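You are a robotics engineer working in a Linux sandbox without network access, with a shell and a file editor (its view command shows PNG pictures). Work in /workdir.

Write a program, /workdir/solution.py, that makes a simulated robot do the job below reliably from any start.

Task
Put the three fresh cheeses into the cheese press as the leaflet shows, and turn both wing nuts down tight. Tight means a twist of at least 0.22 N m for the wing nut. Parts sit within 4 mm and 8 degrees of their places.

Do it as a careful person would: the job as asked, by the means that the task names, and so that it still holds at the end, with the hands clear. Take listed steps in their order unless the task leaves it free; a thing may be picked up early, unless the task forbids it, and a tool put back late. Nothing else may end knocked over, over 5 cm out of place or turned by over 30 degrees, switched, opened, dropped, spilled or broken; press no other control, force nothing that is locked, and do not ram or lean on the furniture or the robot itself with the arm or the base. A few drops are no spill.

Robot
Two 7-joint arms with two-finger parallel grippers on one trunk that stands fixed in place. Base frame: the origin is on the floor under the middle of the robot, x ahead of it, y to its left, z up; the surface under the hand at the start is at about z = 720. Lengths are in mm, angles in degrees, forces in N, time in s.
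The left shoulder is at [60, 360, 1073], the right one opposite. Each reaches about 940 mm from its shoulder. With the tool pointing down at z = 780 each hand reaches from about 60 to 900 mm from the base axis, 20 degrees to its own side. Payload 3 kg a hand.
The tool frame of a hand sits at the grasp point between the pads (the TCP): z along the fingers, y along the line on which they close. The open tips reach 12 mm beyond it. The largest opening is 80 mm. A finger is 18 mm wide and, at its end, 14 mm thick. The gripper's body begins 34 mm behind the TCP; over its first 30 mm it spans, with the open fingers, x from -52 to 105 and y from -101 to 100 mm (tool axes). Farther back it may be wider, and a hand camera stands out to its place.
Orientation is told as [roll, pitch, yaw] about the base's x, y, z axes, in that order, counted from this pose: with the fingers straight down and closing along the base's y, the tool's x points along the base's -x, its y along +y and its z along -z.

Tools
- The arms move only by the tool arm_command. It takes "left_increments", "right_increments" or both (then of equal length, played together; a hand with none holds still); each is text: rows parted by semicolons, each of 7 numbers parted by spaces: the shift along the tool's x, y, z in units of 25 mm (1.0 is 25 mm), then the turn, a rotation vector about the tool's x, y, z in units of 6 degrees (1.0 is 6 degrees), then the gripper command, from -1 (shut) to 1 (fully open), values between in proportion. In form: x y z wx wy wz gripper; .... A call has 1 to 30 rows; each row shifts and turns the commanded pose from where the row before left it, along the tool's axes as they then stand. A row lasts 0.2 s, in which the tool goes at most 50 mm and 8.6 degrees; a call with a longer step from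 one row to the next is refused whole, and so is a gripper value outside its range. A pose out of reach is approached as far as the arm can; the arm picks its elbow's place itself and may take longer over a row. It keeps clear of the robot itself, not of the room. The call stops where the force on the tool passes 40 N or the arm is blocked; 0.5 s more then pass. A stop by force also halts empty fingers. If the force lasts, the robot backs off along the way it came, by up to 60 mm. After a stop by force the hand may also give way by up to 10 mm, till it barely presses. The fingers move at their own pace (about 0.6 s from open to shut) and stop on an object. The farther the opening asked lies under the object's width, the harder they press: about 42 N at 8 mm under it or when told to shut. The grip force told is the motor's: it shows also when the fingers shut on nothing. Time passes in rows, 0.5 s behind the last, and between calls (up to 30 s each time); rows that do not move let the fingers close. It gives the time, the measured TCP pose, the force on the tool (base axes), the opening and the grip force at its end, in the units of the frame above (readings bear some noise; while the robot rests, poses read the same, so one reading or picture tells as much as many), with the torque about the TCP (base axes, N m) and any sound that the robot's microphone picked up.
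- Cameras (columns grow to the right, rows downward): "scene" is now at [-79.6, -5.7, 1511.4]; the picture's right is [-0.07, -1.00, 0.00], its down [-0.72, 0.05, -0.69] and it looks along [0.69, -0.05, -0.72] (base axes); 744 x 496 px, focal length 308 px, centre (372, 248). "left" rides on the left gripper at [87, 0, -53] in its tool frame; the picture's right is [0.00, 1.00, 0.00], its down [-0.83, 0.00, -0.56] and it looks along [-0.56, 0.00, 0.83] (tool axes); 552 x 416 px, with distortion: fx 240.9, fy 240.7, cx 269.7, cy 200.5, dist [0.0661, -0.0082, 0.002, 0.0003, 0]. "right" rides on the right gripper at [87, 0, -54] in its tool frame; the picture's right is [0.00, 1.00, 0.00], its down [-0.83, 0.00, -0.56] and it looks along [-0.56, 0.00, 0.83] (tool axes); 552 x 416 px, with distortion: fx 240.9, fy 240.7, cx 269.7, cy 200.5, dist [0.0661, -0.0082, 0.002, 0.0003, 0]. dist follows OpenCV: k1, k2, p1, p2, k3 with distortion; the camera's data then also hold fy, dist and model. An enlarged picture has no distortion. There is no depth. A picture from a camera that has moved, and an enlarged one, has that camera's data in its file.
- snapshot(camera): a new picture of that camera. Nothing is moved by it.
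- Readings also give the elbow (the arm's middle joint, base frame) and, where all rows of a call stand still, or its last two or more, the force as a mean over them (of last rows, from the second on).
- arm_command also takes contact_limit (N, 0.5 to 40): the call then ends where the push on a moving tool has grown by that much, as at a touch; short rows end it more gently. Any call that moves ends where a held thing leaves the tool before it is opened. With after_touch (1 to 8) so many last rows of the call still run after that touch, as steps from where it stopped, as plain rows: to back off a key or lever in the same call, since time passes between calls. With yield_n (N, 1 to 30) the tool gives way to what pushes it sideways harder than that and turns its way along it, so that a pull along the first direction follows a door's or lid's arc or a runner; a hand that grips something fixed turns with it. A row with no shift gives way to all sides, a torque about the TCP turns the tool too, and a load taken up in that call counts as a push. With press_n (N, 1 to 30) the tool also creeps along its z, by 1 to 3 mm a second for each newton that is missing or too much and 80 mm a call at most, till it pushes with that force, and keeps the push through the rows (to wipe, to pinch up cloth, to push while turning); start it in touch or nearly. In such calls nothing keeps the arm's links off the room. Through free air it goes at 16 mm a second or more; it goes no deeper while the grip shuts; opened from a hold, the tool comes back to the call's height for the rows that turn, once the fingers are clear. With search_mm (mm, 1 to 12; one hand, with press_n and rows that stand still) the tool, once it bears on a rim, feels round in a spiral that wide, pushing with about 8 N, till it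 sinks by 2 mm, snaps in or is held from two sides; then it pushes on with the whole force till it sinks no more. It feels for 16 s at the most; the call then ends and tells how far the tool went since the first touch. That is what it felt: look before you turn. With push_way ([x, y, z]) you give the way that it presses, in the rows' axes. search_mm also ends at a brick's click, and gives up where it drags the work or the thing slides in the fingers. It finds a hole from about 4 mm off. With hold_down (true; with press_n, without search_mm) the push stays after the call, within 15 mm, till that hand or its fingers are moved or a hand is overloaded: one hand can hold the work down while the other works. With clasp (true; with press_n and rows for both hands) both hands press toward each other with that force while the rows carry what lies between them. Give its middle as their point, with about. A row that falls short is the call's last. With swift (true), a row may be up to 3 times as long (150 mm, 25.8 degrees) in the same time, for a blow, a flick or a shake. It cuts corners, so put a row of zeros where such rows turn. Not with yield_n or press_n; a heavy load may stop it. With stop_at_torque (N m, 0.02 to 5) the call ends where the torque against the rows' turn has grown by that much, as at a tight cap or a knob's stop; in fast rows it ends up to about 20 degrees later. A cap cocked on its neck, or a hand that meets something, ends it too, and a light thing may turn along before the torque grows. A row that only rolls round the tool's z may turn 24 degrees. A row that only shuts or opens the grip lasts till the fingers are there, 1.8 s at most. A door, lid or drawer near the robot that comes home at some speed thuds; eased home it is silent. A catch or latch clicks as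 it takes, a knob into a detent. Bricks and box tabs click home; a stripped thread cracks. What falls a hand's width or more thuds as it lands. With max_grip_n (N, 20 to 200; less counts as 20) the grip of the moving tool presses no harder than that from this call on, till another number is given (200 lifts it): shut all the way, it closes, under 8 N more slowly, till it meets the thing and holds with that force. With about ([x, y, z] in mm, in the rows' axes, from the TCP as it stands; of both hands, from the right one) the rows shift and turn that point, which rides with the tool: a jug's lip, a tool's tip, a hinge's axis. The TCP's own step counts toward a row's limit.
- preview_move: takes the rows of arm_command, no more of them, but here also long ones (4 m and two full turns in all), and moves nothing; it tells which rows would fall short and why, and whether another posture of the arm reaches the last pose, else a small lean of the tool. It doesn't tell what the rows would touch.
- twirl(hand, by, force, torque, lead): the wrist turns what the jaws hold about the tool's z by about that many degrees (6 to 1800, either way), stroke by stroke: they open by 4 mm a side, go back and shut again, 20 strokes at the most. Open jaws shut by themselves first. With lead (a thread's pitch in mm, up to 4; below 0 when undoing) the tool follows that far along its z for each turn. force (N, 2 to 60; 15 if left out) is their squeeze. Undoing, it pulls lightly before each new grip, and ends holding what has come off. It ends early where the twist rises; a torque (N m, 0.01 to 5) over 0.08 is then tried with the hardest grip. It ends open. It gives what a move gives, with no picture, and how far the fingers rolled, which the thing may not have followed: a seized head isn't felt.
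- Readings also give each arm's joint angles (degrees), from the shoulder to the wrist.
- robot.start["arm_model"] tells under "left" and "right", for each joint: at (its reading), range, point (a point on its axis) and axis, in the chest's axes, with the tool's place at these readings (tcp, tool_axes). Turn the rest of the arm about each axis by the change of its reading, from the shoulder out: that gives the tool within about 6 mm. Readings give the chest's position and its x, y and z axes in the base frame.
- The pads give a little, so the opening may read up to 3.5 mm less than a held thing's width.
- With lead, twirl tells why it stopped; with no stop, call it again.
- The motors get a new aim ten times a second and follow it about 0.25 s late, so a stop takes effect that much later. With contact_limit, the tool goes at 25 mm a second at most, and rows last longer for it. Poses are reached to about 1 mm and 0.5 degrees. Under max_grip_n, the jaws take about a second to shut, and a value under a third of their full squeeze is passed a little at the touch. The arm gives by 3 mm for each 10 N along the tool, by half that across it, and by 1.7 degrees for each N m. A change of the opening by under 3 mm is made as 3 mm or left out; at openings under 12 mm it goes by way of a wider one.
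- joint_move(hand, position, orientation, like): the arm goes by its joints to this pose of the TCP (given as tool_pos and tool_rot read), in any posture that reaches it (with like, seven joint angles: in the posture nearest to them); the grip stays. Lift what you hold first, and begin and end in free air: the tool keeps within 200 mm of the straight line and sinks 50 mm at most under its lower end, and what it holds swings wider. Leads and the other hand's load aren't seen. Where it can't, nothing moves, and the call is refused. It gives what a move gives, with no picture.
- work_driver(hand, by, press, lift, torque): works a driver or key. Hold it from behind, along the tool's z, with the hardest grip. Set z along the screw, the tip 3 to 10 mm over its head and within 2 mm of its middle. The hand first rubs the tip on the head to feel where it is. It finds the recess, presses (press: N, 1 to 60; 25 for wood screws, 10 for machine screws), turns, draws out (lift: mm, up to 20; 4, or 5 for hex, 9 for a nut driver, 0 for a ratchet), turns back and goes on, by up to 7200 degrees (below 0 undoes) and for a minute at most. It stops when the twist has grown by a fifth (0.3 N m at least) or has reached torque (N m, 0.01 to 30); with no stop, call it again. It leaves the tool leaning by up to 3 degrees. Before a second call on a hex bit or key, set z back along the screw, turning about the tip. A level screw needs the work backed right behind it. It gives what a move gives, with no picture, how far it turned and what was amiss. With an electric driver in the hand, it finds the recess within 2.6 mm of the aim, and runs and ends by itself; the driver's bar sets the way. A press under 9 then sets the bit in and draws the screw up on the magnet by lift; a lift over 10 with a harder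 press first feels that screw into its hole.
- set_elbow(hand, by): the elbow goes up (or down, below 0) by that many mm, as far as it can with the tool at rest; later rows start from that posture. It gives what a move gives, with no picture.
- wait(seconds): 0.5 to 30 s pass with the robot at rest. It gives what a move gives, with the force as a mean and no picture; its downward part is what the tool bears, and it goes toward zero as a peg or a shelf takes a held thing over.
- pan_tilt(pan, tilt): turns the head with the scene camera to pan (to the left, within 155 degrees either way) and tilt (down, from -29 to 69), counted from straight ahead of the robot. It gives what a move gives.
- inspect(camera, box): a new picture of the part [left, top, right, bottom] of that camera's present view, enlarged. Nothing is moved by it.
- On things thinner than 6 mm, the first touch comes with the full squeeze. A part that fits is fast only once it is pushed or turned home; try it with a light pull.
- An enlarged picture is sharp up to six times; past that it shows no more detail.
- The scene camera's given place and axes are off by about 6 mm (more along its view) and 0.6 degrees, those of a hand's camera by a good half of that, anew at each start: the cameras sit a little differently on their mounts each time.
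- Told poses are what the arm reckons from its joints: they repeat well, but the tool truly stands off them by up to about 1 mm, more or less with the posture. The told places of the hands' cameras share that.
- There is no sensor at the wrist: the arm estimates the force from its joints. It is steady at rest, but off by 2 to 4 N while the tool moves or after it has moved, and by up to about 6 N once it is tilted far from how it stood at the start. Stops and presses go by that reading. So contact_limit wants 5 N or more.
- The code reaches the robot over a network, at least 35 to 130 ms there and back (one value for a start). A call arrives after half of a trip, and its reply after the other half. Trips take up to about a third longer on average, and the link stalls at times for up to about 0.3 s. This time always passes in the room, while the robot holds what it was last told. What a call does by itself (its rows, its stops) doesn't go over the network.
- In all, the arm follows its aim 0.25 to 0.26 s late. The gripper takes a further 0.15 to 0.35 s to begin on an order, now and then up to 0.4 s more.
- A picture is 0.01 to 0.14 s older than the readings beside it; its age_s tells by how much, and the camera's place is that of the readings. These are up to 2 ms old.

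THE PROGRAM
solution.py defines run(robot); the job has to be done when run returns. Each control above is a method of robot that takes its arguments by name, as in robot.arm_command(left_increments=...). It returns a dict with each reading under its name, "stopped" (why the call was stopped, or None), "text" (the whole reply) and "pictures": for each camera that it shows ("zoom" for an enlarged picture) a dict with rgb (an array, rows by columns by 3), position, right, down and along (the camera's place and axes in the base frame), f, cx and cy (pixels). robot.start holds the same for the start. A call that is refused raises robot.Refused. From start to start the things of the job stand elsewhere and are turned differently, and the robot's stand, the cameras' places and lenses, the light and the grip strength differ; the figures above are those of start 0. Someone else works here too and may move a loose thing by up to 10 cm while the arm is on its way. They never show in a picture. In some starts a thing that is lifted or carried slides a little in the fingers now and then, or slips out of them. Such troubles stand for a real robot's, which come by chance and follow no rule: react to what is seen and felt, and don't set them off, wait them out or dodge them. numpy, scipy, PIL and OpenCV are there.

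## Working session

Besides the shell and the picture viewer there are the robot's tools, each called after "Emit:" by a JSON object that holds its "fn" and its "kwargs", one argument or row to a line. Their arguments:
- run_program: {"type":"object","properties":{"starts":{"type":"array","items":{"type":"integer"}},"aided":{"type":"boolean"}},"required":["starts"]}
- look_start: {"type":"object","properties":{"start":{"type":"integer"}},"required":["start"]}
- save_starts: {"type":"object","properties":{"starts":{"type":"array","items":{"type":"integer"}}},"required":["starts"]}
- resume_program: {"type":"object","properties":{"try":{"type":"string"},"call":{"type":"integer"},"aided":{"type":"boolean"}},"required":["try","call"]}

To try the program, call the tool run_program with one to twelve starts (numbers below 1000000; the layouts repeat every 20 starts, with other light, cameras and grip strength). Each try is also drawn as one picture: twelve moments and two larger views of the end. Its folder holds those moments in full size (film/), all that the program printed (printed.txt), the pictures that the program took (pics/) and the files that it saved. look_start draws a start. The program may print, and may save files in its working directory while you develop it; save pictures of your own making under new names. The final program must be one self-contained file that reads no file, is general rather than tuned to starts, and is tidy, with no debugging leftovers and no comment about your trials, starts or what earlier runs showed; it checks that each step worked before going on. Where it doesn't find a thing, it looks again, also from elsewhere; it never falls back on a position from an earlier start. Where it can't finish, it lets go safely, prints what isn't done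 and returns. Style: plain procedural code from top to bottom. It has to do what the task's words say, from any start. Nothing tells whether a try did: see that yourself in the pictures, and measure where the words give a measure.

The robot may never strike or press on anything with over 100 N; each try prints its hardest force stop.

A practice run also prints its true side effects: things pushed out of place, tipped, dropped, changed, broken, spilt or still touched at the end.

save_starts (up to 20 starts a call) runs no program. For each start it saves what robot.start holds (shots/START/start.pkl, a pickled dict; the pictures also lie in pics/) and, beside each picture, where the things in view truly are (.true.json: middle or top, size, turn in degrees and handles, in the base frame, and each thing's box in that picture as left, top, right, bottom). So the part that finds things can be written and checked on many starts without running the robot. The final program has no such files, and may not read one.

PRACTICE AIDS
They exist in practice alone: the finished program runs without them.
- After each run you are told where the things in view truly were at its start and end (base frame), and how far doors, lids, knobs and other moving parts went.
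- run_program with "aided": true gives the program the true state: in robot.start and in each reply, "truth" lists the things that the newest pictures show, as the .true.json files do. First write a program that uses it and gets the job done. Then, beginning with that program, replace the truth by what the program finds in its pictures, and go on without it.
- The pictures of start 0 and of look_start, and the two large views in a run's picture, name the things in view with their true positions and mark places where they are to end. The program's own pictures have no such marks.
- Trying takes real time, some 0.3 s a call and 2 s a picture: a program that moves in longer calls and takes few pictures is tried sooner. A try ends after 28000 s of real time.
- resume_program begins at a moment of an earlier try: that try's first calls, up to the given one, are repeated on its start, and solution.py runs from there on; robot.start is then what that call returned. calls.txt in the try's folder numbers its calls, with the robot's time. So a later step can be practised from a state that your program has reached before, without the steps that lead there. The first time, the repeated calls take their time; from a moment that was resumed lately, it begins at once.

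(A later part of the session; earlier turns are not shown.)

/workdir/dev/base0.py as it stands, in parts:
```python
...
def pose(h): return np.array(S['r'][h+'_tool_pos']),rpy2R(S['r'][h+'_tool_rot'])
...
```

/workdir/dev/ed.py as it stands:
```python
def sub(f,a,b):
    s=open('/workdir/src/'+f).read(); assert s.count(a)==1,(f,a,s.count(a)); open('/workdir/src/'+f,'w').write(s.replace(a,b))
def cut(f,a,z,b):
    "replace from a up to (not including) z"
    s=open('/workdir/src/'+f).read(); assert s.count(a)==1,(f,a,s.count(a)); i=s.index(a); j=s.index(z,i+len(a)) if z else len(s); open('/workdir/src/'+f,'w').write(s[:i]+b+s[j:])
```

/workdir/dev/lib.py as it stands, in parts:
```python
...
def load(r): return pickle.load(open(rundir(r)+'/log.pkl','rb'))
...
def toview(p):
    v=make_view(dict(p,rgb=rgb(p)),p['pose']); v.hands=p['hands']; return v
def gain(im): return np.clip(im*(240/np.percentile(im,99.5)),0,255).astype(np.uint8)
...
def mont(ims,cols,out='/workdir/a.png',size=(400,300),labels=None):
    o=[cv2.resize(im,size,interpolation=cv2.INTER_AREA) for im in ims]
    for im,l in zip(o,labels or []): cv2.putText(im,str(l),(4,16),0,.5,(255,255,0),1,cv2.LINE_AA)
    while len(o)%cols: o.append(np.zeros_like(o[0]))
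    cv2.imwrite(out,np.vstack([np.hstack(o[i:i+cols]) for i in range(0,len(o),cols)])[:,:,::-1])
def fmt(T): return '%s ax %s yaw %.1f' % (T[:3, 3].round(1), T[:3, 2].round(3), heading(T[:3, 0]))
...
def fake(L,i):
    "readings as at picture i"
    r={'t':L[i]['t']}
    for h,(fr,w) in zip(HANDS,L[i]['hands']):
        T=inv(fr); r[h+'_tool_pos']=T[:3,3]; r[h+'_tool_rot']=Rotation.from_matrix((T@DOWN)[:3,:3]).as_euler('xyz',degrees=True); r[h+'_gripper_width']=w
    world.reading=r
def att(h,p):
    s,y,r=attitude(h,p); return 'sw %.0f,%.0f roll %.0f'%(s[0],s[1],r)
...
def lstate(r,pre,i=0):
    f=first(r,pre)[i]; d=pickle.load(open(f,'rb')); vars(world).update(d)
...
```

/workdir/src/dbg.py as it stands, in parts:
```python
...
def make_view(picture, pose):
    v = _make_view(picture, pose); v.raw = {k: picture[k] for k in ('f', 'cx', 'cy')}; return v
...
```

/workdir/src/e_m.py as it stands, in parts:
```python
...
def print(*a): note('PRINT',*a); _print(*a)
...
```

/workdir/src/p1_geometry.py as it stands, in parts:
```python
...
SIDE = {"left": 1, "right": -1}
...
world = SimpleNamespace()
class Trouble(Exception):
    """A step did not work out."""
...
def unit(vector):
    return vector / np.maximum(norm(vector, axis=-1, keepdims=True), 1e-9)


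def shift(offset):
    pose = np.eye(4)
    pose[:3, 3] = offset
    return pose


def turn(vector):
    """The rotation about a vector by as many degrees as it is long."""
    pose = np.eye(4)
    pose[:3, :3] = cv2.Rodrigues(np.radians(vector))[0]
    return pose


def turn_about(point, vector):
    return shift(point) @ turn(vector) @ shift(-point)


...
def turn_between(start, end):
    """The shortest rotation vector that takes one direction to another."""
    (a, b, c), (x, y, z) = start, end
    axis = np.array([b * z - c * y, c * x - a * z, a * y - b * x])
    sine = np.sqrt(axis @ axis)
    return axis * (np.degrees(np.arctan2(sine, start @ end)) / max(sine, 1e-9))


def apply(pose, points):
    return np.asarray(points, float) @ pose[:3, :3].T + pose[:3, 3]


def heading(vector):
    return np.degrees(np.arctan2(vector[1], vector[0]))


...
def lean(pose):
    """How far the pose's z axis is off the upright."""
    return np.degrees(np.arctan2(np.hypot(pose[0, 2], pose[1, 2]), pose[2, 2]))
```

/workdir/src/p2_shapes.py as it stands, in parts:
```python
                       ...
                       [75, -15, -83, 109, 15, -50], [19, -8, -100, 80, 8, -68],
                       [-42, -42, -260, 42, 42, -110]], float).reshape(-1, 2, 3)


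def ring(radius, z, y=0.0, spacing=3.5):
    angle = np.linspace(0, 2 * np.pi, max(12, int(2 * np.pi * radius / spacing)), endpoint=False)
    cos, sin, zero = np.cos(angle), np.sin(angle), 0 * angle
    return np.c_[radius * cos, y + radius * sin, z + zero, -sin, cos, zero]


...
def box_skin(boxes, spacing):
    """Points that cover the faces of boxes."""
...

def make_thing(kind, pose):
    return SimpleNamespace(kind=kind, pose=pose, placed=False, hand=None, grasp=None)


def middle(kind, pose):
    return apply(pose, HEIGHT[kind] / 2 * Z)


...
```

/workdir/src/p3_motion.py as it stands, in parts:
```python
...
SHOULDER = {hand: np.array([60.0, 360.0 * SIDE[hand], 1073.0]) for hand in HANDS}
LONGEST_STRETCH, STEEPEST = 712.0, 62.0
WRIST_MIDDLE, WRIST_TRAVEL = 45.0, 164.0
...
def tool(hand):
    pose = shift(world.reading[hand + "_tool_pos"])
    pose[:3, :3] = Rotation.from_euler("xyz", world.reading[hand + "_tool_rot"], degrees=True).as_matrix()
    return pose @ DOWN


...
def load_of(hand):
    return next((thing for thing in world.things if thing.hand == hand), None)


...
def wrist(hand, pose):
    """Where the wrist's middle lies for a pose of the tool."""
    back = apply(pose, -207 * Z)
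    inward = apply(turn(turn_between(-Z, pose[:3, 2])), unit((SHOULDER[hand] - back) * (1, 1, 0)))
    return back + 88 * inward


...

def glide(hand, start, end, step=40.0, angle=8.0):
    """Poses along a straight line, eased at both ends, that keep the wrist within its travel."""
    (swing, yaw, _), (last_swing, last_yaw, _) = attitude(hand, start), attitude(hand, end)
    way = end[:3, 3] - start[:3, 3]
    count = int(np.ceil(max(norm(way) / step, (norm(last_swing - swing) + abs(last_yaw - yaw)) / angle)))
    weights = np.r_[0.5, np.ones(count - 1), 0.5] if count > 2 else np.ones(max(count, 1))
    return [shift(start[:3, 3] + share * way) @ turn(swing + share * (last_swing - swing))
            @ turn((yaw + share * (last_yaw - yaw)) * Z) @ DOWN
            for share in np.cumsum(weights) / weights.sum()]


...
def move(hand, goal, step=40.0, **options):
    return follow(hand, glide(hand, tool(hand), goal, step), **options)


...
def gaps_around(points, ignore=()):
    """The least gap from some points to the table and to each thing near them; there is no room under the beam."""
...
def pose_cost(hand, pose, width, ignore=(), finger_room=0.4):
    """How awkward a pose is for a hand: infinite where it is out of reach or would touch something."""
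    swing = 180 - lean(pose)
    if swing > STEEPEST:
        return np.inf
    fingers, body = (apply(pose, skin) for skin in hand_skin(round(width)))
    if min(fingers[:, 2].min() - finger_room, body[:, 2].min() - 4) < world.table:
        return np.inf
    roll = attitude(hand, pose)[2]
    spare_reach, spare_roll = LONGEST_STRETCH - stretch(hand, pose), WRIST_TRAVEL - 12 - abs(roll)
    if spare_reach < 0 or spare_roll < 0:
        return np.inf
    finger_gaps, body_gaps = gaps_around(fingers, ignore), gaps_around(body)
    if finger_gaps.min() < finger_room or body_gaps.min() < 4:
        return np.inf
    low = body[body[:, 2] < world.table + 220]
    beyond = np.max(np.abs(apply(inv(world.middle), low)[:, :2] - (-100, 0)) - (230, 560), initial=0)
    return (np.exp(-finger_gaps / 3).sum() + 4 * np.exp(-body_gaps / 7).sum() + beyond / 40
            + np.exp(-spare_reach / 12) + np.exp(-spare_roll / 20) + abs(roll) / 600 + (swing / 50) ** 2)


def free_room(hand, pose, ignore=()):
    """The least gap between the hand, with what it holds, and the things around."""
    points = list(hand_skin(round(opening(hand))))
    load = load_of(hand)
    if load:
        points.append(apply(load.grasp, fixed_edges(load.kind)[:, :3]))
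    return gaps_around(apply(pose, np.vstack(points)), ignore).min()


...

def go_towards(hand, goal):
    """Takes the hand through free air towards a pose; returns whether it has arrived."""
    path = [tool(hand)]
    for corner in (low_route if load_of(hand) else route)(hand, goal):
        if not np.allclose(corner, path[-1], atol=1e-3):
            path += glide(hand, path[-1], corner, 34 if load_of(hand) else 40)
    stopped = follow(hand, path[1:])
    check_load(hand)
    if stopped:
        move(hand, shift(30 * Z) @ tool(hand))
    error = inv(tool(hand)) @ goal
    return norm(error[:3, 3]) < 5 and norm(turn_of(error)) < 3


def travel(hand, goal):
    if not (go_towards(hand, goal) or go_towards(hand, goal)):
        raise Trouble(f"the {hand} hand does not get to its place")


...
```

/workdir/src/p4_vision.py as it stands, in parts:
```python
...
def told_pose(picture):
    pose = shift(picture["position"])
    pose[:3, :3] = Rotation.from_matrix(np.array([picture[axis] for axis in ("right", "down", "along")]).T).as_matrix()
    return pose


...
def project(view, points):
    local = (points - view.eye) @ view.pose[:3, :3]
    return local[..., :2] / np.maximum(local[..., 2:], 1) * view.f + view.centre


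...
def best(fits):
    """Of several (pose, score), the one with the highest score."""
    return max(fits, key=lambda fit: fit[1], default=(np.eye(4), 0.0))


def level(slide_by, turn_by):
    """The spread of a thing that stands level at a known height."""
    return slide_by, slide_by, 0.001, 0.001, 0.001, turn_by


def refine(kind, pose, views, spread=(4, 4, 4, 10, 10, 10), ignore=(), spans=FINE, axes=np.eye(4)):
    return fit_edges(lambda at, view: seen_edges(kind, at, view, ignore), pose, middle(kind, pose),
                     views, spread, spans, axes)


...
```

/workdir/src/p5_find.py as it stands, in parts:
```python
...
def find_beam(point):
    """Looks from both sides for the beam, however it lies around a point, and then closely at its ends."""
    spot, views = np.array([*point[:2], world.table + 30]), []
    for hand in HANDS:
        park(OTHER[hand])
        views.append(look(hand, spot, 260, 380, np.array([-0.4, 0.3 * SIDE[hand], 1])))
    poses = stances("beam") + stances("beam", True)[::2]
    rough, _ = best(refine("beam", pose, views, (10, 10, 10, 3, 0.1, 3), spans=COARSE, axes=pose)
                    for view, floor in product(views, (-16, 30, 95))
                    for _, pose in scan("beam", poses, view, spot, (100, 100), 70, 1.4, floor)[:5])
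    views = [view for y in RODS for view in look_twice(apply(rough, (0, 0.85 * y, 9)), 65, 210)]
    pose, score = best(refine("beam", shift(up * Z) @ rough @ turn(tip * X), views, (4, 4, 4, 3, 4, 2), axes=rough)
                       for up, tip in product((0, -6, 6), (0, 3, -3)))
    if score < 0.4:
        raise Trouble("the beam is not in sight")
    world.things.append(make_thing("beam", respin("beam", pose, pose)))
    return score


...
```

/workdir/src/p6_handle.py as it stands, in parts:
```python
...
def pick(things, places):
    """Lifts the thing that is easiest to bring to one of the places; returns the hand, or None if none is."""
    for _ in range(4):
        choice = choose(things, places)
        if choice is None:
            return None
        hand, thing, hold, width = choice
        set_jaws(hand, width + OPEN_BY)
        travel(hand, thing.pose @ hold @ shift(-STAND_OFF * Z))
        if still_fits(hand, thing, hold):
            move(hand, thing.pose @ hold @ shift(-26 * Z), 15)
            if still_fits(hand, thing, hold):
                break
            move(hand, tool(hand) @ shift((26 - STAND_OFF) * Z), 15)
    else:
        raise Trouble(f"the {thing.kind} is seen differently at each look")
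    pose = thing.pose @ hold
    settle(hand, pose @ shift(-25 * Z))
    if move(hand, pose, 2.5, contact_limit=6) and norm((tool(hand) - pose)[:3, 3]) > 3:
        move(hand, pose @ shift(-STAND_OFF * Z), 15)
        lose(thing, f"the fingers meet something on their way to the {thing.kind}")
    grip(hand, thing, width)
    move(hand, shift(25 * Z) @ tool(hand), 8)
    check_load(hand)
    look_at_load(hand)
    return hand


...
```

Emit:
{"fn": "run_program", "kwargs": {
  "starts": [55],
  "aided": true
}}

```text
start 55: the program ran to its end; ended at 243 s after 125 calls; force stops 0; side effects: none; picture: runs/038_start55/film.png
truly, at the start (base frame, mm): press bed middle [778.0, 6.0, 802.0], turned -90.0 degrees; cheese mould middle [637.0, 212.0, 761.0], turned -66.0 degrees; fresh cheese middle [581.0, -208.0, 746.0], turned -84.0 degrees; wooden follower middle [778.0, 221.0, 751.0], turned -90.0 degrees; cheese mould middle [671.0, 329.0, 761.0], turned -145.0 degrees; fresh cheese middle [643.0, -290.0, 752.0], turned -156.0 degrees; wooden follower middle [818.0, 301.0, 751.0], turned -108.0 degrees; cheese mould middle [644.0, 457.0, 756.0], turned -116.0 degrees; fresh cheese middle [624.0, -407.0, 752.0], turned -50.0 degrees; wooden follower middle [779.0, 417.0, 751.0], turned -157.0 degrees; press beam middle [656.0, 6.0, 751.0], turned -90.0 degrees; wing nut middle [731.0, -373.0, 739.0], turned -126.0 degrees; wing nut middle [832.0, -202.0, 739.0], turned -53.0 degrees; draining board middle [728.0, 6.0, 731.0], turned -90.0 degrees
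truly, at the end (base frame, mm): press bed middle [778.0, 6.0, 802.0], turned -90.0 degrees; cheese mould middle [637.0, 212.0, 761.0], turned -66.0 degrees; fresh cheese middle [581.0, -208.0, 746.0], turned -84.0 degrees; wooden follower middle [778.0, 221.0, 751.0], turned -90.0 degrees; cheese mould middle [671.0, 329.0, 761.0], turned -145.0 degrees; fresh cheese middle [643.0, -290.0, 752.0], turned -156.0 degrees; wooden follower middle [818.0, 301.0, 751.0], turned -108.0 degrees; cheese mould middle [644.0, 457.0, 756.0], turned -116.0 degrees; fresh cheese middle [624.0, -407.0, 752.0], turned -50.0 degrees; wooden follower middle [779.0, 417.0, 751.0], turned -157.0 degrees; press beam middle [656.0, 6.0, 751.0], turned -90.0 degrees; wing nut middle [731.0, -373.0, 739.0], turned -126.0 degrees; wing nut middle [832.0, -202.0, 739.0], turned -53.0 degrees; wrapped cheese middle [595.0, -670.0, 740.0], turned -94.0 degrees; pasta box middle [690.0, -690.0, 750.0], turned -87.0 degrees
```

```bash
cd /workdir/dev; export OMP_NUM_THREADS=1; cat > u15.py <<'E'
exec(open('/workdir/dev/lib.py').read())
out,model=pickle.load(open('/workdir/runs/038_start55/post.pkl','rb'))
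def fk(h,q):
    m=model[h]; T=shift((0,0,1073.)); pts=[];axs=[]
    for i in range(7):
        p,a=np.array(m['point'][i]),np.array(m['axis'][i])
        pts.append(apply(T,p)); axs.append(T[:3,:3]@a)
        T=T@turn_about(p,a*(q[i]-m['at'][i]))
    return pts,axs,apply(T,m['tcp'])
def pred(hand,pose):
    back=apply(pose,-207*Z); z=pose[:3,2]
    w=wrist(hand,pose)
    for _ in range(2):
        d=w-SHOULDER[hand]; L=norm(d); u=d/L; up=unit(Z-u*u[2])
        ang=np.degrees(np.arccos(np.clip((393**2+L*L-327**2)/(2*393*L),-1,1)))+12
        f=u*np.cos(np.radians(ang))-up*np.sin(np.radians(ang))
        a6=unit(np.cross(-z,f)); w=back-88*np.cross(a6,-z)
    return w,a6
if __name__=='__main__':
  for h,T,q,e,sw in out:
    pts,axs,tcp=fk(h,q); w,a6=pred(h,T)
    d=unit(pts[4]-SHOULDER[h]); ev=pts[3]-SHOULDER[h]; ev-=d*(ev@d); up=unit(Z-d*d[2]); sv=np.degrees(np.arctan2(ev@np.cross(d,up),ev@up))
    if h=='right' or sw[0]==35: print(h[0],T[:3,3].round(),sw,np.round(q),'swivel %.0f'%sv,'w',(pts[5]-wrist(h,T)).round(),(pts[5]-w).round(),'a6',axs[5].round(2),a6.round(2))
E
python3 u15.py; ls ../runs/038_start55/pics
```

```text
l [601. -30. 900.] (35, 0) [ 39.  48.   6.  72. -28.  88.  52.] swivel -4 w [10.  7.  5.] [2. 1. 1.] a6 [0.79 0.51 0.35] [0.77 0.53 0.36]
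l [800. 400. 900.] (35, 0) [  6.  48.  -2.  73. -36.  66.  22.] swivel 2 w [ 6. 20. 13.] [ 0.  0. -0.] a6 [0.37 0.77 0.53] [0.37 0.76 0.53]
l [740. 100. 960.] (35, 0) [ 24.  54.  11.  54. -38.  93.  36.] swivel -9 w [6. 7. 5.] [2. 2. 2.] a6 [0.59 0.66 0.46] [0.55 0.68 0.48]
r [599.  30. 900.] (0, 0) [ 28.  32.   8. 100.  -6.  49.  40.] swivel 4 w [ 4. -5.  0.] [ 4. -5.  0.] a6 [-0.64  0.77 -0.  ] [-0.59  0.81 -0.  ]
r [601.  30. 900.] (-35, 0) [ 44.  48.  -1.  72. -24.  86.  50.] swivel -1 w [ 8. -6.  4.] [-0.  0. -0.] a6 [-0.77  0.53 -0.37] [-0.77  0.52 -0.37]
r [600.  30. 900.] (-55, 0) [ 50.  65.  -7.  46. -31. 110.  46.] swivel -6 w [-0.  0. -1.] [-2.  1. -2.] a6 [-0.72  0.4  -0.57] [-0.73  0.39 -0.55]
r [599.  29. 900.] (-30, -30) [ 52.  35.  -9.  99. -46.  57.  75.] swivel -5 w [ 29. -12.  26.] [-1.  0. -1.] a6 [-0.81  0.1  -0.58] [-0.81  0.08 -0.58]
r [600.  30. 900.] (0, -55) [100.  58. -65. 124. -12. -10.  78.] swivel -51 w [ 24. -22.  34.] [-39. -14. -57.] a6 [-0.56  0.21 -0.8 ] [-0.47 -0.57 -0.67]
r [600.  30. 900.] (30, -30) [ 31.  31.  -5. 120. -49. -19.  80.] swivel -2 w [ 56. -41.  10.] [ 74. -79.  -3.] a6 [-0.88  0.28 -0.39] [-0.19  0.88  0.44]
r [600.  30. 901.] (55, 0) [-39.  81.  72. 114. -49.  21.  43.] swivel 74 w [ 17. -15. -22.] [  8. -63. -90.] a6 [-0.68  0.42  0.6 ] [0.57 0.47 0.67]
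r [600.  31. 900.] (35, 0) [-32.  65.  69. 111. -49.  31.  54.] swivel 58 w [ 27. -26. -18.] [ 34. -71. -50.] a6 [-0.8   0.48  0.34] [0.18 0.8  0.57]
r [600.  30. 900.] (0, 30) [ -3.  67.  61.  66. -33.  94.  51.] swivel 54 w [ 17. -22. -10.] [ 19. -27. -11.] a6 [-0.67  0.63  0.39] [-0.4   0.89  0.23]
r [ 800. -399.  899.] (0, 0) [-12.  46.  12.  76. -10.  59.   2.] swivel 9 w [-0. -8. -1.] [-0. -8. -1.] a6 [-0.04  1.   -0.01] [ 0.05  1.   -0.01]
r [ 800. -400.  900.] (-35, 0) [  6.  48.  -2.  74. -36.  66.  22.] swivel -2 w [  6. -20.  13.] [ 0. -0. -0.] a6 [-0.37  0.76 -0.53] [-0.38  0.76 -0.53]
r [ 800. -400.  900.] (-55, 0) [ 15.  55. -10.  69. -48.  75.  29.] swivel -9 w [ 10. -16.  22.] [-1.  1. -2.] a6 [-0.49  0.5  -0.72] [-0.51  0.49 -0.71]
r [ 800. -401.  900.] (-30, -30) [  9.  38. -12.  98. -59.  25.  52.] swivel -8 w [ 21. -50.  45.] [ 3. -3.  4.] a6 [-0.6   0.43 -0.67] [-0.57  0.48 -0.67]
r [ 801. -398.  900.] (0, -55) [ 15.  47. -30. 106. -33. -32.  43.] swivel -22 w [ 13. -67.  19.] [ -74. -119. -108.] a6 [-0.39  0.73 -0.56] [ 0.38 -0.75  0.54]
r [ 799. -401.  900.] (30, -30) [-59.  64.  61.  99. -33.  22.   0.] swivel 53 w [  0. -16. -11.] [-22. -57. -52.] a6 [-0.14  0.87  0.47] [0.62 0.41 0.67]
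r [ 800. -401.  900.] (55, 0) [-49.  80.  68.  62. -13.  74.  -7.] swivel 66 w [ -3.  -7. -11.] [-12. -19. -28.] a6 [0.12 0.57 0.81] [0.51 0.49 0.7 ]
r [ 800. -399.  900.] (35, 0) [-46.  69.  61.  70. -22.  68.  -0.] swivel 55 w [ -2. -15. -11.] [ -9. -31. -22.] a6 [0.   0.82 0.57] [0.43 0.74 0.52]
r [ 742. -101.  930.] (0, 0) [  3.  43.  24.  80. -19.  61.  31.] swivel 16 w [  6. -12.  -0.] [  6. -12.  -0.] a6 [-0.51  0.86 -0.  ] [-0.36  0.93 -0.  ]
r [ 740. -100.  960.] (-35, 0) [ 24.  55.  10.  52. -38.  94.  36.] swivel 9 w [ 6. -8.  5.] [ 2. -3.  2.] a6 [-0.58  0.67 -0.46] [-0.55  0.68 -0.48]
r [ 739. -100.  930.] (-30, -30) [ 22.  37.   7.  91. -59.  55.  65.] swivel 4 w [ 29. -25.  34.] [ 4. -2.  3.] a6 [-0.73  0.24 -0.63] [-0.7   0.29 -0.65]
r [ 741. -100.  930.] (0, -55) [ 68.  51. -55. 114. -18. -18.  63.] swivel -39 w [ 22. -38.  31.] [-37.   7. -53.] a6 [-0.51  0.45 -0.73] [-0.55 -0.28 -0.79]
r [740. -99. 930.] (30, -30) [-24.  45.  44. 108. -42.   2.  42.] swivel 30 w [ 22. -33.  -7.] [ 26. -81. -35.] a6 [-0.68  0.73  0.03] [0.2  0.76 0.62]
r [ 739. -100.  960.] (55, 0) [-42.  74.  75.  94. -20.  43.  16.] swivel 68 w [  3.  -7. -11.] [ -5. -36. -51.] a6 [-0.28  0.55  0.79] [0.43 0.52 0.74]
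r [ 741. -100.  959.] (35, 0) [-34.  61.  67.  90. -26.  49.  27.] swivel 54 w [  8. -18. -13.] [  8. -45. -31.] a6 [-0.46  0.73  0.51] [0.16 0.81 0.56]
000_left.json
000_left.png
000_right.json
000_right.png
000_scene.json
000_scene.png
001_left.json
001_left.png
002_right.json
002_right.png
003_scene.json
003_scene.png
037_scene.json
037_scene.png
040_scene.json
040_scene.png
056_scene.json
056_scene.png
112_scene.json
112_scene.png
115_scene.json
115_scene.png
130_scene.json
130_scene.png
```

```bash
cd /workdir/dev; export OMP_NUM_THREADS=1; cat > u16.py <<'E'
exec(open('/workdir/dev/u15.py').read().split("if __name__")[0])
import json
ims=[]
for name,h,sw in (('037','left',0),('040','left',35),('056','left',-35),('112','right',0),('115','right',-35),('130','right',35)):
    d='/workdir/runs/038_start55/pics/%s_scene'%name
    j=json.load(open(d+'.json')); im=cv2.imread(d+'.png')[:,:,::-1].copy()
    v=make_view(dict(j,rgb=im),told_pose(j))
    o=[o for o in out if o[0]==h and abs(o[1][0,3]-800)<9 and o[4]==(sw,0)][0]
    pts,axs,tcp=fk(h,o[2]); w=pts[5]; a=axs[5]*-SIDE[h]
    c=project(v,w); S=4; x0,y0=int(c[0]-70),int(c[1]-55)
    im=gain(cv2.resize(im[max(y0,0):y0+110,max(x0,0):x0+140],None,fx=S,fy=S,interpolation=cv2.INTER_CUBIC))
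    R=shift(w)@turn(turn_between(Z,a))
    for z,r,col in ((-50,50,(0,255,0)),(0,55,(255,255,0)),(125,45,(255,0,255))):
        for q in project(v,apply(R,ring(r,z,spacing=8)[:,:3])):
            cv2.circle(im,tuple(int(t) for t in ((q-(x0,y0)+.5)*S)),2,col,-1)
    ims.append(im)
mont(ims,3,size=(520,410))
E
python3 u16.py
```

```text
(no output)
```

View /workdir/a.png

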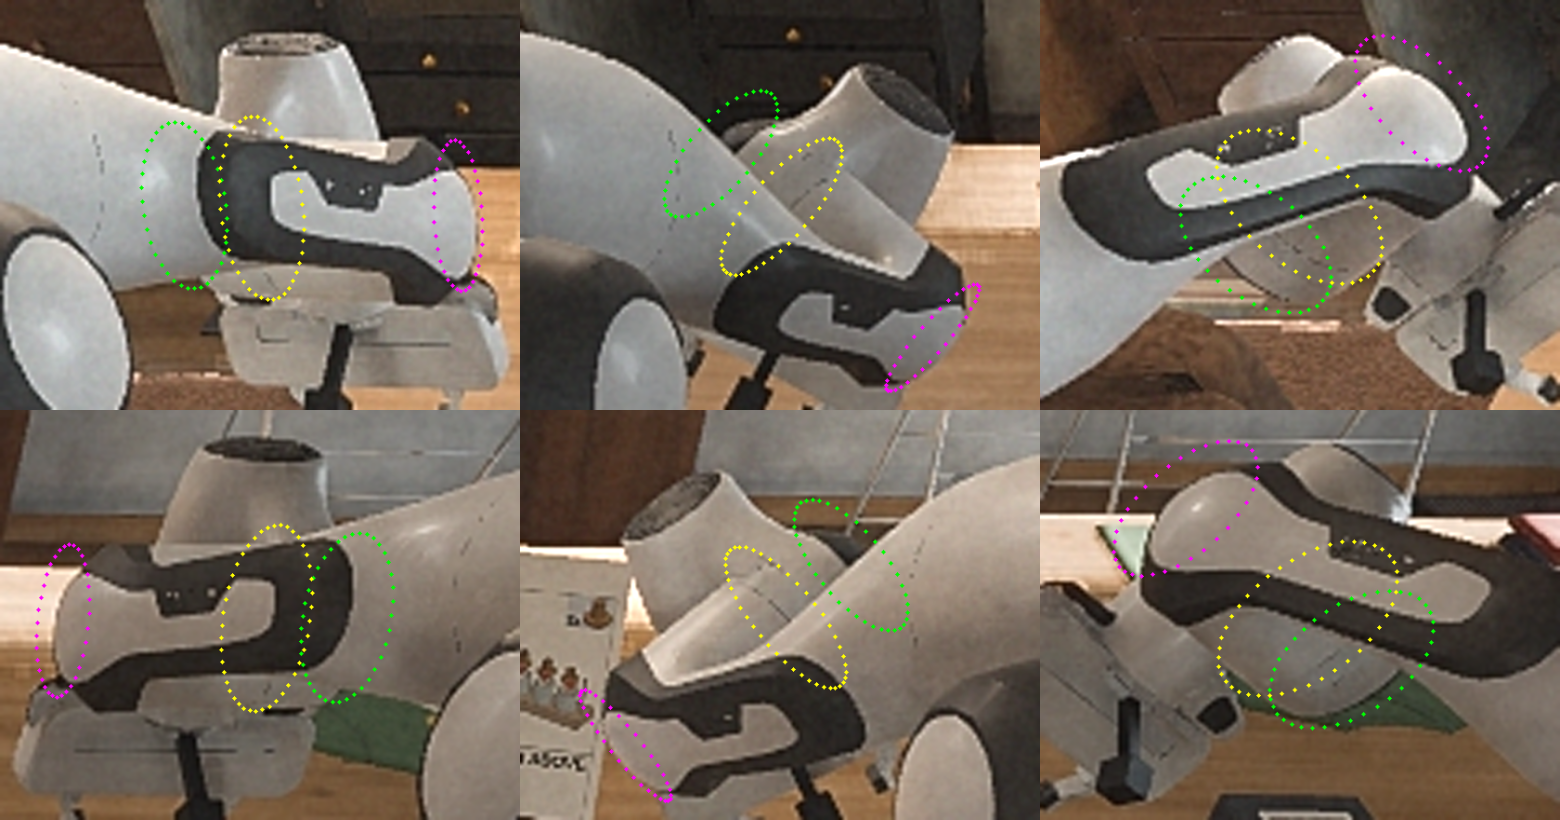

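```bash
cd /workdir/dev; export OMP_NUM_THREADS=1; cat > ed1.py <<'E'
from ed import *
sub('p2_shapes.py','''[-42, -42, -260, 42, 42, -110]], float).reshape(-1, 2, 3)
''','''[-42, -42, -260, 42, 42, -110]], float).reshape(-1, 2, 3)
FOREARM_BOXES = np.array([[-40, 0, -42, 45, 122, 42], [-160, 0, -42, -45, 95, 42]], float).reshape(-1, 2, 3)
''')
sub('p2_shapes.py','''def make_thing(kind, pose):''','''FOREARM_SKIN = box_skin(FOREARM_BOXES, 20)


def make_thing(kind, pose):''')
sub('p3_motion.py','''def glide(hand''','''def forearm_skin(hand, pose):
    """Points over the table on the end of the forearm, which bulges toward the robot's middle."""
    reach = wrist(hand, pose) - SHOULDER[hand]
    left = unit(np.cross(Z, reach))
    bend = np.degrees(np.arccos(min(1, (reach @ reach + FOREARM ** 2 - UPPER_ARM ** 2) / (2 * FOREARM * norm(reach)))))
    along = apply(turn((bend + 12) * left), unit(reach))
    axis = unit(np.cross(along, pose[:3, 2]))
    axis *= np.sign(axis @ left)
    centre = apply(pose, -207 * Z) + 88 * np.cross(axis, pose[:3, 2])
    points = centre + FOREARM_SKIN @ np.array([along, -SIDE[hand] * axis, np.cross(along, axis)])
    return points[apply(inv(world.middle), points)[:, 0] > -225]


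def glide(hand''')
sub('p3_motion.py','''LONGEST_STRETCH, STEEPEST = 712.0, 62.0''','''UPPER_ARM, FOREARM, LONGEST_STRETCH, STEEPEST = 327.0, 393.0, 712.0, 62.0''')
sub('p3_motion.py','''    finger_gaps, body_gaps = gaps_around(fingers, ignore), gaps_around(body)
    if finger_gaps.min() < finger_room or body_gaps.min() < 4:
        return np.inf
''','''    body = np.vstack([body, forearm_skin(hand, pose)]) if swing > 5 else body
    finger_gaps, body_gaps = gaps_around(fingers, ignore), gaps_around(body)
    if finger_gaps.min() < finger_room or body_gaps.min() < 4:
        return np.inf
''')
sub('p3_motion.py','''    return gaps_around(apply(pose, np.vstack(points)), ignore).min()''','''    return gaps_around(np.vstack([apply(pose, np.vstack(points)), forearm_skin(hand, pose)]), ignore).min()''')
sub('p3_motion.py','''        go_towards(hand, goal)
        if np.abs''','''        go_towards(hand, goal) or go_towards(hand, goal)
        if np.abs''')
sub('p6_handle.py','''    if move(hand, pose, 2.5, contact_limit=6) and norm((tool(hand) - pose)[:3, 3]) > 3:''','''    lower = 1.5 * (thing.kind == "nut" and lean(thing.pose) > 40)
    if move(hand, shift(-lower * Z) @ pose, 2.5, contact_limit=6) and norm((tool(hand) - pose)[:3, 3]) > 3.5:''')
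cut('p5_find.py','''    pose, score = best(refine("beam", shift(up''','''    if score < 0.4:''','''    flat = [shift((*rough[:2, 3], world.table + floor)) @ turn(heading(rough[:3, 0]) * Z) for floor in (0, 10, 22)]
    askew, score = best(refine("beam", shift(up * Z) @ rough @ turn(tip * X), views, (4, 4, 4, 3, 4, 2), axes=rough)
                        for up, tip in product((0, -6, 6), (0, 3, -3)))
    pose, score = best([(askew, score - 0.06)] + [refine("beam", start, views, level(4, 2)) for start in flat])
''')
sub('p5_find.py','''    if score < 0.4:
        raise Trouble("the beam is not in sight")''','''    if score < 0.38:
        raise Trouble("the beam is not in sight")''')
E
python3 ed1.py; cat > u17.py <<'E'
exec(open('/workdir/dev/lib.py').read())
import time
L=load('037*start42'); lstate('037*start42','recover',3); 
for i in (132,137):
    fake(L,i); T=tool('right')@shift(26*Z)
    world.things=[]
    for k,pose,pl,h in L[i]['things']:
        t=make_thing(k,pose.copy()); t.placed=pl; world.things.append(t)
    for back in (26,10,0): print(i,back,gaps_around(forearm_skin('right',T@shift(-back*Z))).round())
# all logged poses: least forearm gap
import glob
for r in sorted(glob.glob('/workdir/runs/03[47]*')):
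    L=pickle.load(open(r+'/log.pkl','rb')); lstate(r.split('/')[-1],'put_in',0); o=[]
    for i,p in enumerate(L):
        if p['camera']=='scene' or len(p['things'])<5: continue
        fake(L,i); world.things=[]
        for k,pose,pl,h in p['things']:
            t=make_thing(k,pose.copy()); t.placed=pl; t.hand=h; world.things.append(t)
        T=tool(p['camera']); T=T@shift(26*Z) if not load_of(p['camera']) else T
        f=forearm_skin(p['camera'],T)
        if len(f) and gaps_around(f).min()<15: o.append((i,round(gaps_around(f).min()),att(p['camera'],T)))
    print(r[-11:],o)
L=load('037*start55'); lstate('037*start55','recover',1)
views=[toview(L[i]) for i in range(103,107)]; print([L[i]['radius'] for i in range(103,107)]); rough=L[107]['things'][-1][1]; print(fmt(rough))
for floor in (0,10,22): 
    p,s=refine('beam',shift((*rough[:2,3],720+floor))@turn(heading(rough[:3,0])*Z),views,level(4,2)); print(fmt(p),s)
E
python3 u17.py; cat u7.py
```

```text
132 26 [135.  26. 252.  15.  21.]
132 10 [122.  21. 247.  49.  13.  17.]
132 0 [114.  19. 244.  47.  10.  13.]
137 26 [130.  26. 252.  14.  21.]
137 10 [117.  22. 247.  48.  10.  17.]
137 0 [109.  18. 243.  45.  10.  14.]
034_start42 [(108, 15, 'sw -22,-37 roll 110'), (109, 3, 'sw -22,-37 roll 111'), (117, 14, 'sw -36,4 roll 27')]
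034_start44 []
034_start50 []
034_start55 []
037_start42 [(118, 15, 'sw -23,-37 roll 110'), (119, 3, 'sw -23,-37 roll 111'), (120, 11, 'sw -22,-38 roll 112'), (132, 10, 'sw -36,4 roll 27'), (137, 10, 'sw -36,4 roll 28')]
037_start44 []
037_start55 []
037_start58 []
[65, 65, 65, 65]
[535.6 155.7 722.6] ax [0.   0.01 1.  ] yaw -0.8
[535.8 155.7 720. ] ax [ 0. -0.  1.] yaw -0.9 0.4903701964659446
[533.6 156.4 730. ] ax [-0. -0.  1.] yaw -0.9 0.3019173658114044
[535.5 156.6 742. ] ax [0. 0. 1.] yaw -0.6 0.29275688270919725
exec(open('/workdir/dev/lib.py').read())
from multiprocessing import Pool
import time
offline()
F=pickle.load(open('fixed.pkl','rb')); C=pickle.load(open('cands.pkl','rb'))
def flat(p,z): return shift((*p[:2,3],z))@turn(heading(p[:3,0])*Z)
def setup(r):
    world.things=[make_thing(k,flat(p,z)) for k,p,z in zip(('bed','beam','board','leaflet'),F[r],(730,742,720,720))]
    world.middle=the('board').pose; bed=the('bed').pose
    the('beam').pose=bed@shift(112*Z); the('beam').placed=True
    for k in SEAT:
        for y in RECESSES:
            t=make_thing(k,bed@shift((0,y,SEAT[k]))); t.placed=True; world.things.append(t)
    world.things+=[make_thing(c['kind'],c['q']) for c in C if c['r']==r and c['k']<PARTS[c['kind']] and c['kind']=='nut']
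def rest(nut):
    pts=fixed_edges('nut')[:,:3]
    for i in range(3): nut.pose=shift(-gaps_around(apply(nut.pose,pts),things_of('nut')).min()*Z)@nut.pose
def desc(c):
    if not c: return '-'
    h,t,hold,w=c; p=t.pose@hold
    g=gaps_around(apply(p,hand_skin(round(w+OPEN_BY))[0]),[t]).min()
    own=gap_to(t,apply(p,hand_skin(round(w+OPEN_BY))[0])).min()
    return '%s w%.0f sw%2.0f g%.1f o%.1f'%(h[0],w,180-lean(p),g,own)
def plan(nut):
    o=''; place=place_for('nut',-128); t0=time.process_time()
    for i in range(5):
        c=choose([nut],[place])
        if c: return o+' FINAL %s %.0fs'%(desc(c),time.process_time()-t0)
        c=choose([nut],standing_places(nut)) or choose([nut],lying_places(nut))
        if not c: return o+' STUCK %.0fs'%(time.process_time()-t0)
        w=(ways_to_put(c[0],c[2],c[3],standing_places(nut),[nut]) or ways_to_put(c[0],c[2],c[3],lying_places(nut),[nut]))[0]
        tip=lean(w[1].offset); o+=' | %s >%.0f'%(desc(c),tip)
        s=seat(w[1]); spin=heading((inv(s)@release_pose(w[1],w[2],c[3])@inv(c[2]))[:3,0])
        nut.pose=(s if tip>45 else flat(s,s[2,3]))@turn(spin*Z); rest(nut)
    return o+' LOOP'
def job(r):
    setup(r); out=[]
    board=the('board')
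    for nut in things_of('nut'):
        rest(nut); up=nut.pose[2,:3]
        o='%s b%s tilt %3.0f roll %3.0f yawz %4.0f'%(r[-3:],apply(inv(board.pose),middle('nut',nut.pose)).round(),lean(nut.pose),wrap(heading(up)-90,180),heading(nut.pose[:3,2]))
        out.append(o+plan(nut)); 
        world.things=[t for t in world.things if t is not nut]
    return '\n'.join(out)
if __name__=='__main__':
    with Pool(2) as p:
        for o in p.imap(job,list(F)): print(o,flush=True)
```

```bash
cd /workdir; mkdir -p bak; cp -r src bak/src_$(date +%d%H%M); cat mk.sh; wc -l src/*; ls
```

```text
#!/bin/bash
# mk.sh [extra files]: builds solution.py from the parts plus the given extras
cd /workdir/src; cat p[0-9]*.py "$@" > ../solution.py; python3 -c "import ast;ast.parse(open('/workdir/solution.py').read())"
   78 src/dbg.py
   17 src/e_a.py
   16 src/e_b.py
   23 src/e_c.py
   23 src/e_data.py
   32 src/e_m.py
   10 src/e_n.py
   18 src/e_t.py
   83 src/p1_geometry.py
  223 src/p2_shapes.py
  259 src/p3_motion.py
  275 src/p4_vision.py
  290 src/p5_find.py
  359 src/p6_handle.py
  128 src/p7_steps.py
  151 src/p8_nuts.py
   72 src/p9_main.py
 2057 total
a.png
all.txt
b.png
bak
c.png
dev
m_scene.png
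mk.sh
pics
runs
shots
solution.py
src
start0
```

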